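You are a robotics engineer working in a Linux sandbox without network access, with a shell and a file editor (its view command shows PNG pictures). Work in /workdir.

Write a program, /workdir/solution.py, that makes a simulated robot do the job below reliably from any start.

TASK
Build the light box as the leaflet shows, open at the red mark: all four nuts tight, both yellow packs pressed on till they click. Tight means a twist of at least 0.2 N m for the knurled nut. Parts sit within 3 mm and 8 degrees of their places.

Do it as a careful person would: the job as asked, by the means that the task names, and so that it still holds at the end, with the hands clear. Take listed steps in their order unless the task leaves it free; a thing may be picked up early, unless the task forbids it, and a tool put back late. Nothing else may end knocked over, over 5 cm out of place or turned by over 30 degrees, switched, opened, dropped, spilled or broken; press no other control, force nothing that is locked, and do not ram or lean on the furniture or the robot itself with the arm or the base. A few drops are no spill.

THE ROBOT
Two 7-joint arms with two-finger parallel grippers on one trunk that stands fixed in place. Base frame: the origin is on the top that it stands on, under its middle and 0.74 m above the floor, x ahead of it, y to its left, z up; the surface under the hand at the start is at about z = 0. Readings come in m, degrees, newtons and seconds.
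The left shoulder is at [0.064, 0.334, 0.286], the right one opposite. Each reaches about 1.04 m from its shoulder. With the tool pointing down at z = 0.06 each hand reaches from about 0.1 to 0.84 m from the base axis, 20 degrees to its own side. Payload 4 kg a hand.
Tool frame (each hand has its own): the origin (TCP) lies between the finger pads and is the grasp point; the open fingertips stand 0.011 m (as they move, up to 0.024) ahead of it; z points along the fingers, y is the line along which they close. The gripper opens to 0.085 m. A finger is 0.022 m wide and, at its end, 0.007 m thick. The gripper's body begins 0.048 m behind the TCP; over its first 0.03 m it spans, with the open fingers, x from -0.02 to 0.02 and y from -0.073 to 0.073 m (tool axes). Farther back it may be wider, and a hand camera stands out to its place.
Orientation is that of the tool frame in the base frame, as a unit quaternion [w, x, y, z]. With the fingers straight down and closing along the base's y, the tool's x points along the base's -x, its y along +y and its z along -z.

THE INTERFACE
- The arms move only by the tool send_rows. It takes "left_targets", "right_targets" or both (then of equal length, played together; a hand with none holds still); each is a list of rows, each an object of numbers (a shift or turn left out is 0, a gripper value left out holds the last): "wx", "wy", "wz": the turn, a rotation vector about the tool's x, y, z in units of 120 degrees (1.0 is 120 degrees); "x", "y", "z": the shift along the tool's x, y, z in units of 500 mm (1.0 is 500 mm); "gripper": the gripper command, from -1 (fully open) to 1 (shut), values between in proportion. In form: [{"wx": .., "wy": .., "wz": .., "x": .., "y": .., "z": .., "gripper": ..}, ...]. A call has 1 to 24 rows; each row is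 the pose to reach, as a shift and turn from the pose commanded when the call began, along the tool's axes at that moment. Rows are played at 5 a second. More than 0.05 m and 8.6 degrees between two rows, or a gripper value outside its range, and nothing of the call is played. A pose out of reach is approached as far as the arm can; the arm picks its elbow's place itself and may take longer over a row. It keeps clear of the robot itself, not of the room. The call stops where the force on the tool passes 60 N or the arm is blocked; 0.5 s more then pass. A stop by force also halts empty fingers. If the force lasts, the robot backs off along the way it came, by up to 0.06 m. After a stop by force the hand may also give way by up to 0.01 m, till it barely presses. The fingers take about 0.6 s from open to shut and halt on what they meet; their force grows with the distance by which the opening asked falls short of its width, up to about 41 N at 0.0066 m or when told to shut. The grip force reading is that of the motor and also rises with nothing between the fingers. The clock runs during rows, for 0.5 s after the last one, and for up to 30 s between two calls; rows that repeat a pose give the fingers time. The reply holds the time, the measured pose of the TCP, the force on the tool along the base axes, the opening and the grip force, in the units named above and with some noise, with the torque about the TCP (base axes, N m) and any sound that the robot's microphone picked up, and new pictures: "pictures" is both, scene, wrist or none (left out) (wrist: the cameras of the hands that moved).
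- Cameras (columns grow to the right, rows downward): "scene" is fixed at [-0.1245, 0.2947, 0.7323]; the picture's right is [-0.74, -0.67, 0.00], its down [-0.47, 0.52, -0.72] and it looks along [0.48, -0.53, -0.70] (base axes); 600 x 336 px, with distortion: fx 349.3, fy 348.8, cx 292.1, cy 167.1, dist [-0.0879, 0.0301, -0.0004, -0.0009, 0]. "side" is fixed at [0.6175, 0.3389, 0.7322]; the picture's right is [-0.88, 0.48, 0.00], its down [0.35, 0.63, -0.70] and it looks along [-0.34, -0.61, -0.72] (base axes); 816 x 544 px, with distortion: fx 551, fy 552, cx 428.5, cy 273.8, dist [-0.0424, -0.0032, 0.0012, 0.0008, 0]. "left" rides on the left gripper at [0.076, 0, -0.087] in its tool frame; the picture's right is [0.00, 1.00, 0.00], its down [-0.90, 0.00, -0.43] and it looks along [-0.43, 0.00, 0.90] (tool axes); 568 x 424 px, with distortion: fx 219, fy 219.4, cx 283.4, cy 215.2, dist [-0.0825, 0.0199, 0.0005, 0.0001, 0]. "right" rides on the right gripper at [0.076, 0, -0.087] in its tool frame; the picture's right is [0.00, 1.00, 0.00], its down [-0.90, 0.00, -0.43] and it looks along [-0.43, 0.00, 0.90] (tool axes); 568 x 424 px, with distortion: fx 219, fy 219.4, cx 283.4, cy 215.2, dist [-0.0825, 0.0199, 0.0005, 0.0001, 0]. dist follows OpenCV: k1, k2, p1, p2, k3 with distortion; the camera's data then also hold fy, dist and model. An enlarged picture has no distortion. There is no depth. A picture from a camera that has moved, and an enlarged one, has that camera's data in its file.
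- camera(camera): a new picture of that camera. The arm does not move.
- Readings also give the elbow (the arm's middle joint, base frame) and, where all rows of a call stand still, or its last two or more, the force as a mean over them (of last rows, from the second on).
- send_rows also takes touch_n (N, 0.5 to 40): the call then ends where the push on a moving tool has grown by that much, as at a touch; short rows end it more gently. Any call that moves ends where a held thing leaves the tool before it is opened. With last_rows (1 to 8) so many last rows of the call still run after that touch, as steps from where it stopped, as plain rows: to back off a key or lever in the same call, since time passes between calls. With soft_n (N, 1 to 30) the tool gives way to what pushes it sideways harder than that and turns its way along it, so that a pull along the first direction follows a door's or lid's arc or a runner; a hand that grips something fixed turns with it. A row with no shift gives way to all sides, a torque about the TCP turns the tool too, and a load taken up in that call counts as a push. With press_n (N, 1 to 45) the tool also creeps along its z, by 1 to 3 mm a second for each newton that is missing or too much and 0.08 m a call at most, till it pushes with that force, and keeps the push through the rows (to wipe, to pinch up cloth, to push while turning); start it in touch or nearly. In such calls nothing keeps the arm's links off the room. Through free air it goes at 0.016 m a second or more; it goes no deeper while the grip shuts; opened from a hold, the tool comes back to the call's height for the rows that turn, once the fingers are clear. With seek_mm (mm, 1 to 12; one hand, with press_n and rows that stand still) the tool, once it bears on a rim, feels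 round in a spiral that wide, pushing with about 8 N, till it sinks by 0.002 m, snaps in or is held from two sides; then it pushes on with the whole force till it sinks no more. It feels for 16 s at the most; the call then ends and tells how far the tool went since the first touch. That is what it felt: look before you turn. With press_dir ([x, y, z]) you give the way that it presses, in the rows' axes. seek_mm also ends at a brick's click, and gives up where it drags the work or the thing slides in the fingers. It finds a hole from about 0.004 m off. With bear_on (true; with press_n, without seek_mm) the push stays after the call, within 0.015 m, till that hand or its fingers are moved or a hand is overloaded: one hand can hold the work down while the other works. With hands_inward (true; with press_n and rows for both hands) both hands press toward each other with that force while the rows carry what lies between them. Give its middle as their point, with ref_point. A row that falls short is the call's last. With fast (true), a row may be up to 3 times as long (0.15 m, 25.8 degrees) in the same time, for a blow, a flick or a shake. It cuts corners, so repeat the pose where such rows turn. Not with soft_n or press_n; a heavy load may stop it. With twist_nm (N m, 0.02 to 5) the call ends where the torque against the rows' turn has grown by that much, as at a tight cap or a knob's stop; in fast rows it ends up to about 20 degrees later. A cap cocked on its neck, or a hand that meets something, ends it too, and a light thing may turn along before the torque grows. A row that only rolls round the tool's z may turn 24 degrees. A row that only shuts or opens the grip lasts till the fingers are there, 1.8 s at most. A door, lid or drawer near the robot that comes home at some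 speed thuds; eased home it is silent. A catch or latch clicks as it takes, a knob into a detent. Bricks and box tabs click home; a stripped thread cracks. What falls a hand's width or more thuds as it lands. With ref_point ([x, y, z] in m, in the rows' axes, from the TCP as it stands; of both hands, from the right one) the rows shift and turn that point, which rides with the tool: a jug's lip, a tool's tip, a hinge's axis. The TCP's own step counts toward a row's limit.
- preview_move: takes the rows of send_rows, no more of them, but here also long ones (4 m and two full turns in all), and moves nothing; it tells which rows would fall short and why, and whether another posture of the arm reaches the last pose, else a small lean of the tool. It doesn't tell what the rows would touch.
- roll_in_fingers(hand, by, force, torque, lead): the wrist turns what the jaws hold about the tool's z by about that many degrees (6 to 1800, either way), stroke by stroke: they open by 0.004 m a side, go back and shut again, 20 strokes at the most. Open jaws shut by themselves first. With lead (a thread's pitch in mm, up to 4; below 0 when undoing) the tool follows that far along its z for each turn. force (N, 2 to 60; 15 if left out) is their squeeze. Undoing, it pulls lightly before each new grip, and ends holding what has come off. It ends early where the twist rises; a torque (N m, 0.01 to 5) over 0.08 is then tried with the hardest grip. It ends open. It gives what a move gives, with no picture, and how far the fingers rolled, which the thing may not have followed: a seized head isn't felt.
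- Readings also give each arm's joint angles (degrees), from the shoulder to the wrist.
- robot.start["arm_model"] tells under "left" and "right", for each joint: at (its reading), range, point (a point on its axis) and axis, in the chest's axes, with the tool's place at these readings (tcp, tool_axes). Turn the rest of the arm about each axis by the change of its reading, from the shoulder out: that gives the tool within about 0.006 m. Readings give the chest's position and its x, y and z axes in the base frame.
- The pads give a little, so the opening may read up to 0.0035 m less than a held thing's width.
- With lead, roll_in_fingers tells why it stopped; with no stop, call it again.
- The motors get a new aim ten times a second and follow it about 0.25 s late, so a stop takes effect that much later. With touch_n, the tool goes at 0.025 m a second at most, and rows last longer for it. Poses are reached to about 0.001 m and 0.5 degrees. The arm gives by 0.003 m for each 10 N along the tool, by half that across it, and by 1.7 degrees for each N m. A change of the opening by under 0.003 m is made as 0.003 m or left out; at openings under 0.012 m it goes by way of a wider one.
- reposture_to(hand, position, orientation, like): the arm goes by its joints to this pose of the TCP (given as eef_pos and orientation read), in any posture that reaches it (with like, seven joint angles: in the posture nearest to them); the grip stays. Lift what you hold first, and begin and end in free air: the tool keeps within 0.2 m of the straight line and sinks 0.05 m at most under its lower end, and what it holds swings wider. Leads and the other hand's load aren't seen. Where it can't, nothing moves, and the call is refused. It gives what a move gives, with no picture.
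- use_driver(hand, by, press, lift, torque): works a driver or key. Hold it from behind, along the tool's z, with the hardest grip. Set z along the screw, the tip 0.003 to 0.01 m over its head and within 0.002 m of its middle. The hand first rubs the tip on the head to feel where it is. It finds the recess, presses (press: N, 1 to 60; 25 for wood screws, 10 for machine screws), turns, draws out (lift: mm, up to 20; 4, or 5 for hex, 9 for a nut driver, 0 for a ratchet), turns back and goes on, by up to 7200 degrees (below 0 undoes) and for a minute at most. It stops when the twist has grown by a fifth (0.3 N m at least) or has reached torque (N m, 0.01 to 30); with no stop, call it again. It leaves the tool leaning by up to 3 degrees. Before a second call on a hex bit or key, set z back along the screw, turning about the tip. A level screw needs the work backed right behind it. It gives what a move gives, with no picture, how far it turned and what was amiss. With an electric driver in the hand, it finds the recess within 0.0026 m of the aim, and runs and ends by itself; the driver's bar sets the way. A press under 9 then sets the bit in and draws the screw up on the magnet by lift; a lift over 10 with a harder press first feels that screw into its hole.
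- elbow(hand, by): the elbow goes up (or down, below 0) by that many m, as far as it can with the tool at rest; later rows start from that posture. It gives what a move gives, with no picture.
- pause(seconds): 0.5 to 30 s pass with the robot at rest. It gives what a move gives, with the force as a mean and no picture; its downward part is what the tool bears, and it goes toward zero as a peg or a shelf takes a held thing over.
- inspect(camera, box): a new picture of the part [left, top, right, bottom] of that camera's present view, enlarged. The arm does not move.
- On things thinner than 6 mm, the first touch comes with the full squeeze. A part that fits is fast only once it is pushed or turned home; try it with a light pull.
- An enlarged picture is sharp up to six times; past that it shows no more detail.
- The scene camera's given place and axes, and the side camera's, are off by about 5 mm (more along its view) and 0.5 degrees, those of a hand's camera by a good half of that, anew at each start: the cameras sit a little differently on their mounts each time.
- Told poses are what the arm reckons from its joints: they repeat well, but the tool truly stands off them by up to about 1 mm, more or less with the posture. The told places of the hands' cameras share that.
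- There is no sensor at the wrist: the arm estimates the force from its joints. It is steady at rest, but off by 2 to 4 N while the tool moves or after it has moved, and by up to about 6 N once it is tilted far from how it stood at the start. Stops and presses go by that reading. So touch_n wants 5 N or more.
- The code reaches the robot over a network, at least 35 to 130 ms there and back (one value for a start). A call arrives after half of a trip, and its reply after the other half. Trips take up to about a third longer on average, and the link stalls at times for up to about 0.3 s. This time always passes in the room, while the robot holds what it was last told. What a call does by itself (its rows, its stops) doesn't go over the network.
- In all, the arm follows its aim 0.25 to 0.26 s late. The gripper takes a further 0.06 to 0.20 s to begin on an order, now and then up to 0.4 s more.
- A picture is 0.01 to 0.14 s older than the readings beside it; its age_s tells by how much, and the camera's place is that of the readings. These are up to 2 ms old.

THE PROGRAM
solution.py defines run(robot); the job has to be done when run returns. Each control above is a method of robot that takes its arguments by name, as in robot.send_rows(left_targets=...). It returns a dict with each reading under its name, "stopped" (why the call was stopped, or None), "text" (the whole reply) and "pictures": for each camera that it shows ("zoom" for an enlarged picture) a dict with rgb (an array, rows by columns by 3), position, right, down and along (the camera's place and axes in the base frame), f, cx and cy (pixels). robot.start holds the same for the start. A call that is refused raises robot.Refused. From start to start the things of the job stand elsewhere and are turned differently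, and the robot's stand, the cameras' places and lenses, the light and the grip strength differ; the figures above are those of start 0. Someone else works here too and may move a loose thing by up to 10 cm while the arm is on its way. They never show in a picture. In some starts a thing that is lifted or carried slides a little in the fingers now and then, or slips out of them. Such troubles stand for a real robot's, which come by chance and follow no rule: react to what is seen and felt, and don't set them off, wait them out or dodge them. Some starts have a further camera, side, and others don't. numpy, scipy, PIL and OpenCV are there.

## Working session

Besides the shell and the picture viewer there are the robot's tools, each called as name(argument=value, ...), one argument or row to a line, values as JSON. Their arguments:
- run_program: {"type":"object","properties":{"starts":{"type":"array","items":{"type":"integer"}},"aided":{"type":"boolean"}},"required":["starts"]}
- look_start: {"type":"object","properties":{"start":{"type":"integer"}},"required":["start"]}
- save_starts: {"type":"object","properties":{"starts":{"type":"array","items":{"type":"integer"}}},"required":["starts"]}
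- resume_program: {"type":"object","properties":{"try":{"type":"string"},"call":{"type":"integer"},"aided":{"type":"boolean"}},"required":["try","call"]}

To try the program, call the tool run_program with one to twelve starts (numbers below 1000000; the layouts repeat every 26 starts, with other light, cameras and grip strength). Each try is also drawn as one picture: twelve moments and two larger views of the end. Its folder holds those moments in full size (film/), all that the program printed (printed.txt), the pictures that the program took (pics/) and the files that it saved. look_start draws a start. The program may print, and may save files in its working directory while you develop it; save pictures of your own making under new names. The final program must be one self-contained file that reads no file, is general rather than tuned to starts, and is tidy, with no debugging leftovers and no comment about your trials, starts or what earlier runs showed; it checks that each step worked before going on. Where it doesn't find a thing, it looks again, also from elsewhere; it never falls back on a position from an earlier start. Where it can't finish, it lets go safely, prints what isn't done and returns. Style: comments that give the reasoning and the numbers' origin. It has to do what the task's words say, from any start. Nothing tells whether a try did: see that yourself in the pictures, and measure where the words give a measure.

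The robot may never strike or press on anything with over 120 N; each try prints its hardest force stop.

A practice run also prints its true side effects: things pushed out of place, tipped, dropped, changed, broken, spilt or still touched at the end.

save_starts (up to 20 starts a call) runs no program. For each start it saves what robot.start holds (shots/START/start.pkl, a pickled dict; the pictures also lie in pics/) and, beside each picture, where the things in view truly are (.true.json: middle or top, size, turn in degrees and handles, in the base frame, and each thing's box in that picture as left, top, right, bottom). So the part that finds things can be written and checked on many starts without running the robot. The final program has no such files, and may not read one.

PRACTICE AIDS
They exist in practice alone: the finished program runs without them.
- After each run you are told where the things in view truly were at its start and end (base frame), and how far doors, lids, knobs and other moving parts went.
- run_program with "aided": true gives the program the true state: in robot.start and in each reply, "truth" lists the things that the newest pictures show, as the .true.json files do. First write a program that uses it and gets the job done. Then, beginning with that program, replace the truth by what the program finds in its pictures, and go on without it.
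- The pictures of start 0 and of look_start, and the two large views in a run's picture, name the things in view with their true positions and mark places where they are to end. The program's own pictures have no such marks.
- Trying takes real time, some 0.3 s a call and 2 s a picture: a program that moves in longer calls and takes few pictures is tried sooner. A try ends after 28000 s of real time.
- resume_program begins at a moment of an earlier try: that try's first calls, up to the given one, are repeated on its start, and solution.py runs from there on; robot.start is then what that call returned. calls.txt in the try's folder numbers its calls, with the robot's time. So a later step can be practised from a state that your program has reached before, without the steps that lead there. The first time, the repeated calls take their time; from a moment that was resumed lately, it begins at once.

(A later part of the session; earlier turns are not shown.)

View /workdir/view/s1.png

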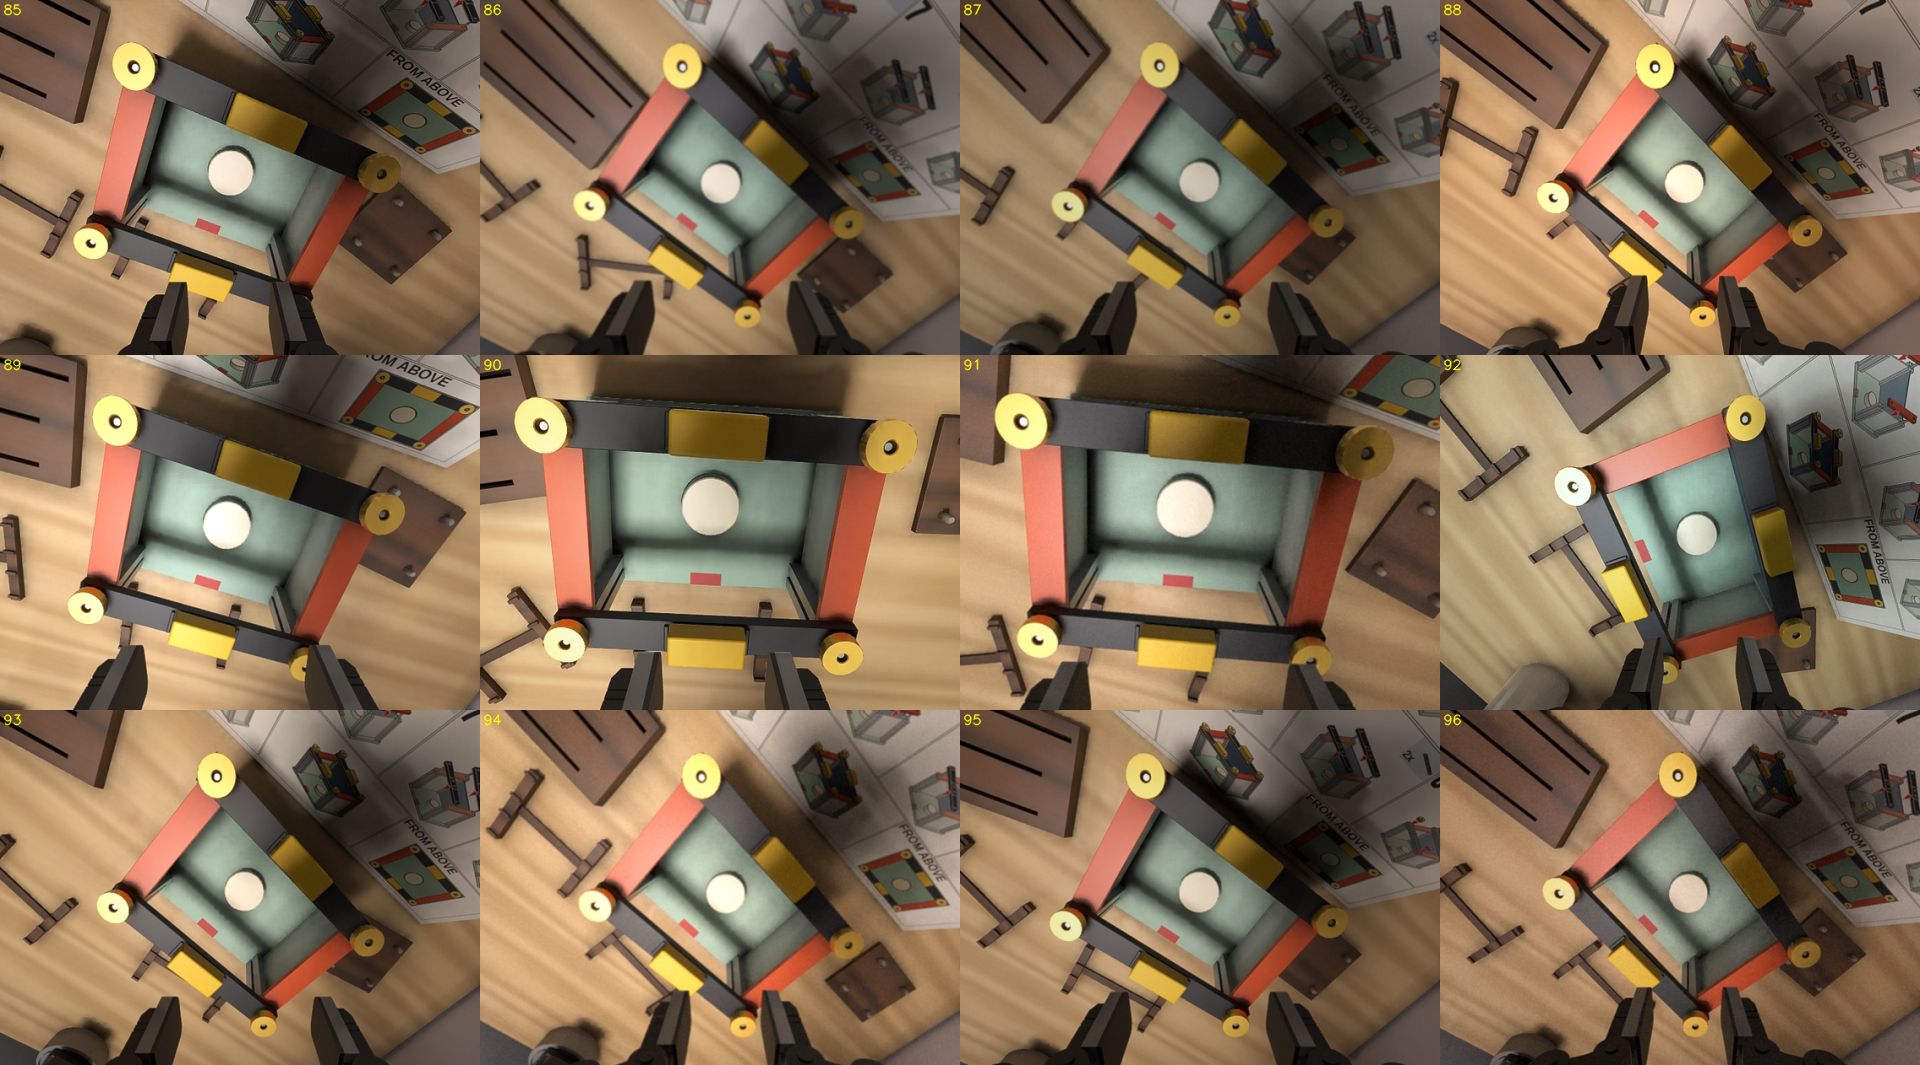

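```bash
cd /workdir && cat dev/ends.py; ls runs | tail -30
```

```text
exec(open('/workdir/dev/util.py').read())
import os
run=sys.argv[1]; ims=[];labs=[]
for d in sorted(glob.glob('/workdir/runs/%s_start*'%run),key=lambda s:int(s.split('start')[-1])):
    z=sorted(glob.glob(d+'/pics/*_zoom.png'),key=lambda s:int(os.path.basename(s).split('_')[0]))
    ims.append(cv2.imread(z[-int(sys.argv[2]) if len(sys.argv)>2 else -1])); labs.append(d.split('start')[-1])
tile(ims,4,w=480,labels=labs)
049_start70
049_start71
049_start72
050_start56
051_start56
052_start56
053_start73
053_start74
053_start75
053_start76
053_start77
053_start78
053_start79
053_start80
053_start81
053_start82
053_start83
053_start84
054_start85
054_start86
054_start87
054_start88
054_start89
054_start90
054_start91
054_start92
054_start93
054_start94
054_start95
054_start96
```

```bash
cd /workdir && for s in 85 96; do echo "== $s"; ls runs/054_start$s; cat runs/054_start$s/printed.txt; done; echo; for d in runs/053_* runs/054_*; do echo "$d: $(tr '\n' '|' < $d/printed.txt)"; done
```

```text
== 85
calls.txt
film
film.png
pics
printed.txt
solution.py
nut: the jaws didn't close on the nut
the light box is built
== 96
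calls.txt
film
film.png
pics
printed.txt
solution.py
pack: the part slipped out of the jaws
pack: the part slipped out of the jaws
pack: something is in the way of setting the pack down
pack: something is in the way of setting the pack down
the light box is built

runs/053_start73: the light box is built|
runs/053_start74: nut: the nut isn't where it was|the light box is built|
runs/053_start75: puck: the part slipped out of the jaws|the light box is built|
runs/053_start76: light bar: the part slipped out of the jaws|nut: the part slipped out of the jaws|the light box is built|
runs/053_start77: nut: the hand can't get at the nut|nut: the hand can't get at the nut|nut: the hand can't get at the nut|the light box is built|
runs/053_start78: light bar: the light bar isn't where it was|the light box is built|
runs/053_start79: the light box is built|
runs/053_start80: the light box is built|
runs/053_start81: nut: the nut isn't where it was|pack: the part slipped out of the jaws|pack: the part slipped out of the jaws|the light box is built|
runs/053_start82: rail: the part slipped out of the jaws|light bar: the part slipped out of the jaws|nut: the part slipped out of the jaws|nut: the part slipped out of the jaws|the light box is built|
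runs/053_start83: the light box is built|
runs/053_start84: the light box is built|
runs/054_start85: nut: the jaws didn't close on the nut|the light box is built|
runs/054_start86: nut: the nut isn't where it was|the light box is built|
runs/054_start87: the light box is built|
runs/054_start88: the light box is built|
runs/054_start89: nut: the jaws didn't close on the nut|the light box is built|
runs/054_start90: post: the part slipped out of the jaws|nut: the nut isn't where it was|the light box is built|
runs/054_start91: the light box is built|
runs/054_start92: nut: the part slipped out of the jaws|the light box is built|
runs/054_start93: puck: the part slipped out of the jaws|post: the part slipped out of the jaws|backdrop: no backdrop is in sight that the hand can get at|the light box is built|
runs/054_start94: the light box is built|
runs/054_start95: the light box is built|
runs/054_start96: pack: the part slipped out of the jaws|pack: the part slipped out of the jaws|pack: something is in the way of setting the pack down|pack: something is in the way of setting the pack down|the light box is built|
```

```bash
cd /workdir && grep -nE "truth|open\(|pickle|imwrite|np\.save|np\.load|start [0-9]|trial|debug|TODO" solution.py | head; sed -n 1,60p solution.py; tail -5 runs/054_start96/calls.txt; grep -c snap runs/054_start96/calls.txt; grep -n "roll_in" runs/054_start96/calls.txt | head
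```

```text
"""Builds the light box in the leaflet's order: puck, four posts, backdrop opposite
the red mark, two diffusers, two rails, two light bars, four nuts, two packs.

The right arm does the work and its camera finds everything, by fitting models of the
parts' edges to its pictures; the left arm keeps away and only lends its camera.  Each part
is measured before it is taken, in the jaws and in its place.  It goes in by touch; nuts
are turned till the torque stops them, and packs pushed till they click.  When a step fails,
the table is surveyed anew, and a part that fell or was moved is found, stood up and used.

Lengths are in metres and angles in degrees unless told otherwise; poses are 4 x 4 matrices.
"""
from contextlib import suppress
from copy import copy
from itertools import islice, product

import cv2
import numpy as np
from scipy import fft
from scipy.ndimage import distance_transform_edt
from scipy.optimize import least_squares
from scipy.spatial.transform import Rotation

MM = 0.001
UP = np.array([0.0, 0.0, 1.0])


class Trouble(Exception):
    """A step went wrong in a way that its caller may try again."""


# ---------------------------------------------------------------- geometry

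def frame(p=(0, 0, 0), R=None):
    T = np.eye(4)
    T[:3, 3] = p
    if R is not None:
        T[:3, :3] = R
    return T


def rot(axis, degrees):
    return frame(R=Rotation.from_euler(axis, degrees, degrees=True).as_matrix())


def flat(x, y, z, yaw):
    return frame((x, y, z)) @ rot("z", yaw)


def shifted(T, d):
    return frame(d) @ T


def inv(T):
    return frame(-T[:3, :3].T @ T[:3, 3], T[:3, :3].T)


def apply(T, P):
    return np.asarray(P, float) @ T[:3, :3].T + T[:3, 3]


792 2271.4 s send_rows
793 2271.5 s inspect
794 2274.0 s reposture_to
795 2274.1 s inspect
796 2276.7 s reposture_to
0
357:357 674.6 s roll_in_fingers
358:358 734.4 s roll_in_fingers
359:359 794.2 s roll_in_fingers
360:360 829.8 s roll_in_fingers
361:361 842.5 s roll_in_fingers
394:394 941.8 s roll_in_fingers
395:395 1003.0 s roll_in_fingers
396:396 1064.5 s roll_in_fingers
397:397 1076.7 s roll_in_fingers
398:398 1088.6 s roll_in_fingers
```

View /workdir/runs/054_start85/film.png

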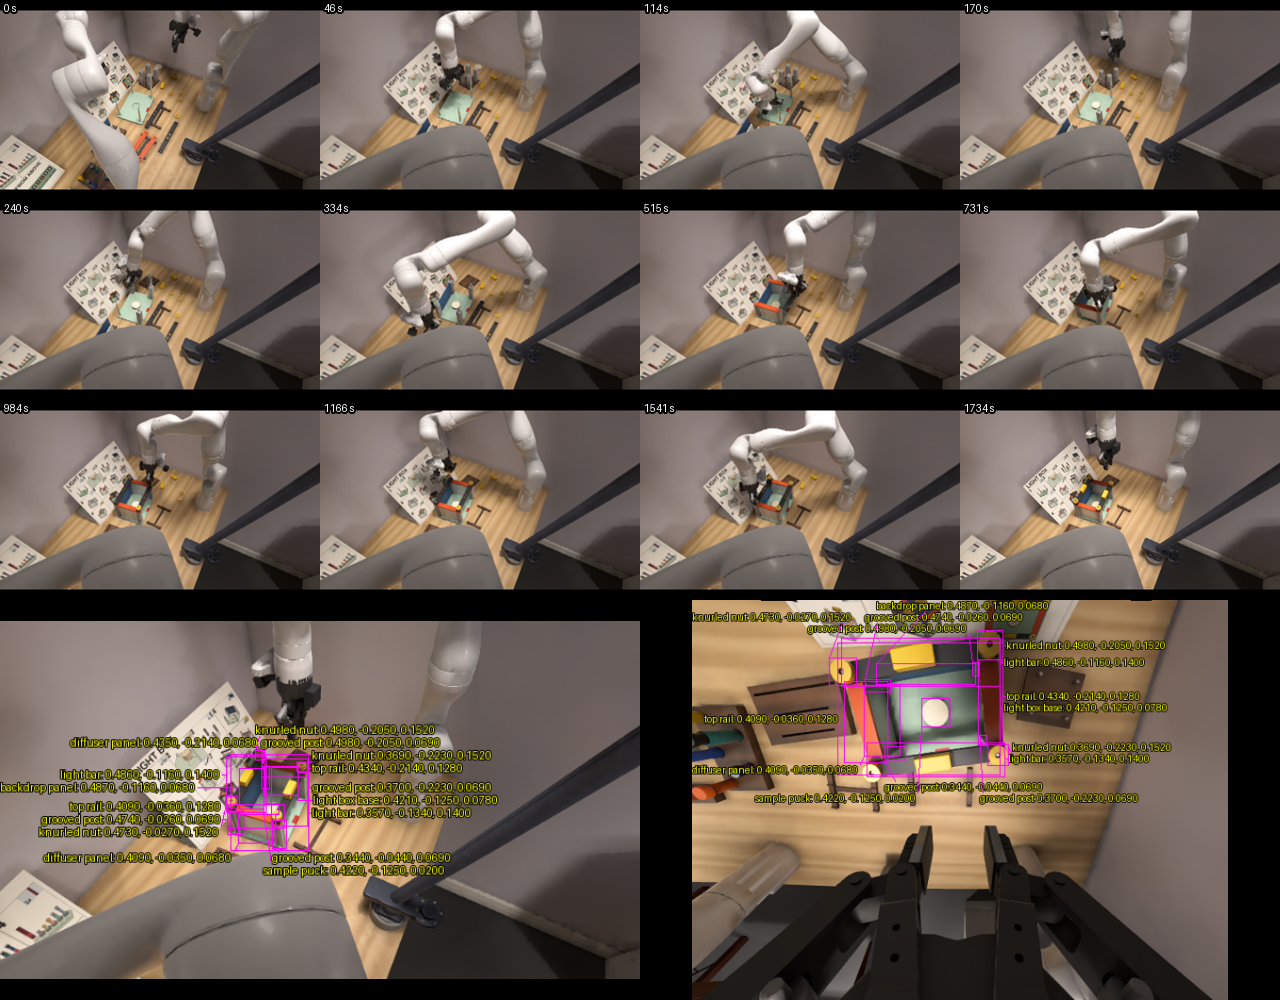

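View /workdir/runs/054_start96/film.png

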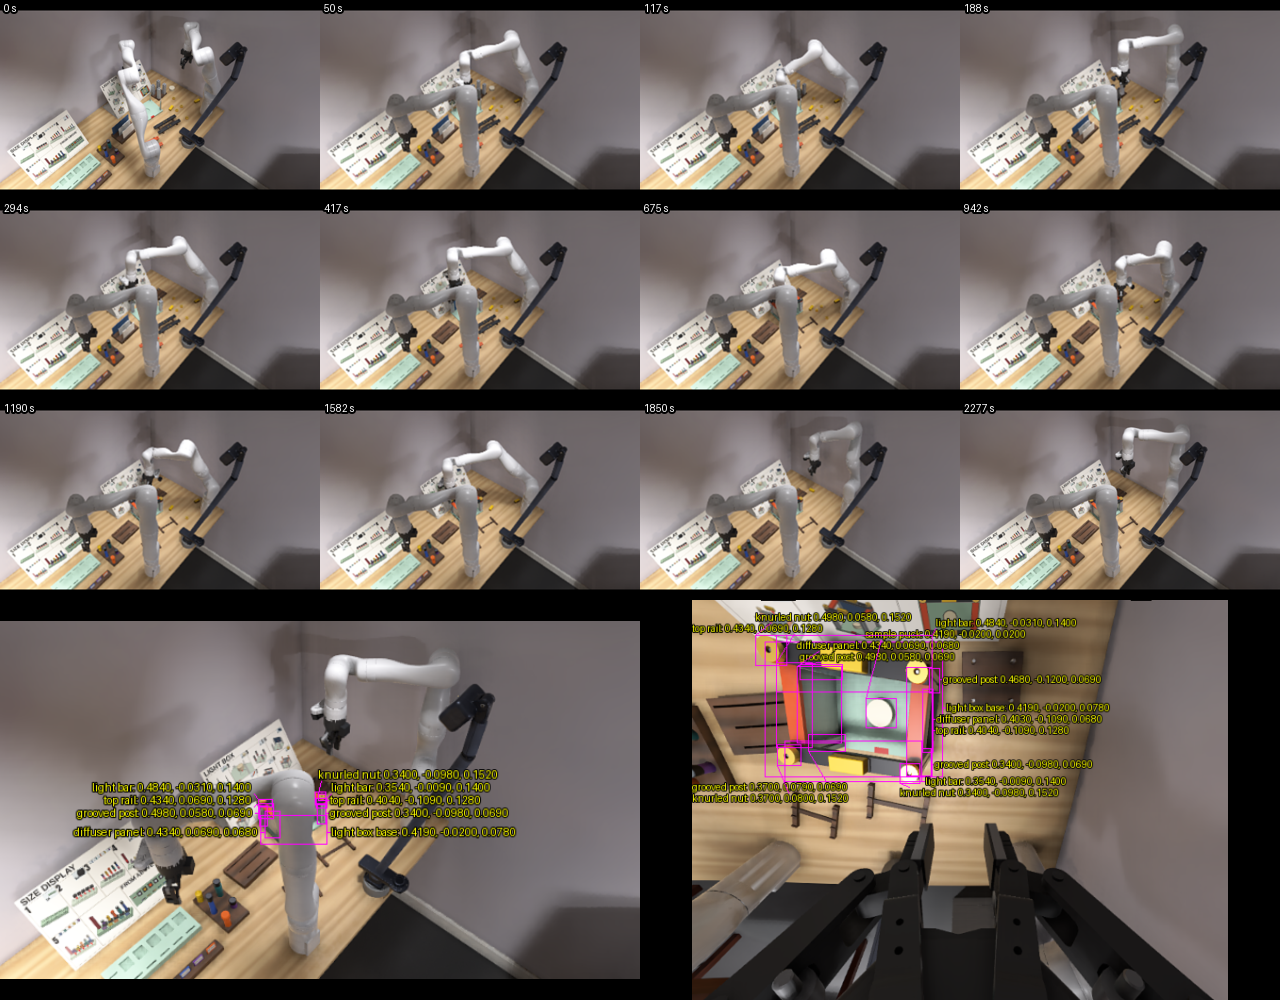

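```bash
cd /workdir && grep -nE "snap|heard|roll_in_fingers|torque|0\.38" solution.py; for d in runs/053_* runs/054_*; do cmp -s $d/solution.py solution.py || echo "differs $d"; done; python3 -m py_compile solution.py && echo ok
```

```text
7:are turned till the torque stops them, and packs pushed till they click.  When a step fails,
638:        self.heard = ""
646:        self.heard += " ".join(line for line in reply["text"].splitlines() if line.startswith("heard"))
1708:        arm.heard = ""
1711:            if "snap" in arm.heard or arm.force > 46 or arm.play([shifted(arm.aim, -UP * 0.002)]):
1714:        # A pack that stands a light pull is home even if its click went unheard.
1715:        self.clicked = "snap" in arm.heard or arm.move(shifted(arm.pose, UP * 0.008), MM, touch_n=6)
1733:        torque reading is coarse, so ask for well over 0.2 N m and take a stop only when it repeats."""
1740:            stopped = arm.call("roll_in_fingers", hand="right", by=720, lead=1.0, torque=0.38, force=25)
1741:            stops = stops + 1 if stopped and "torque" in stopped else 0
ok
```

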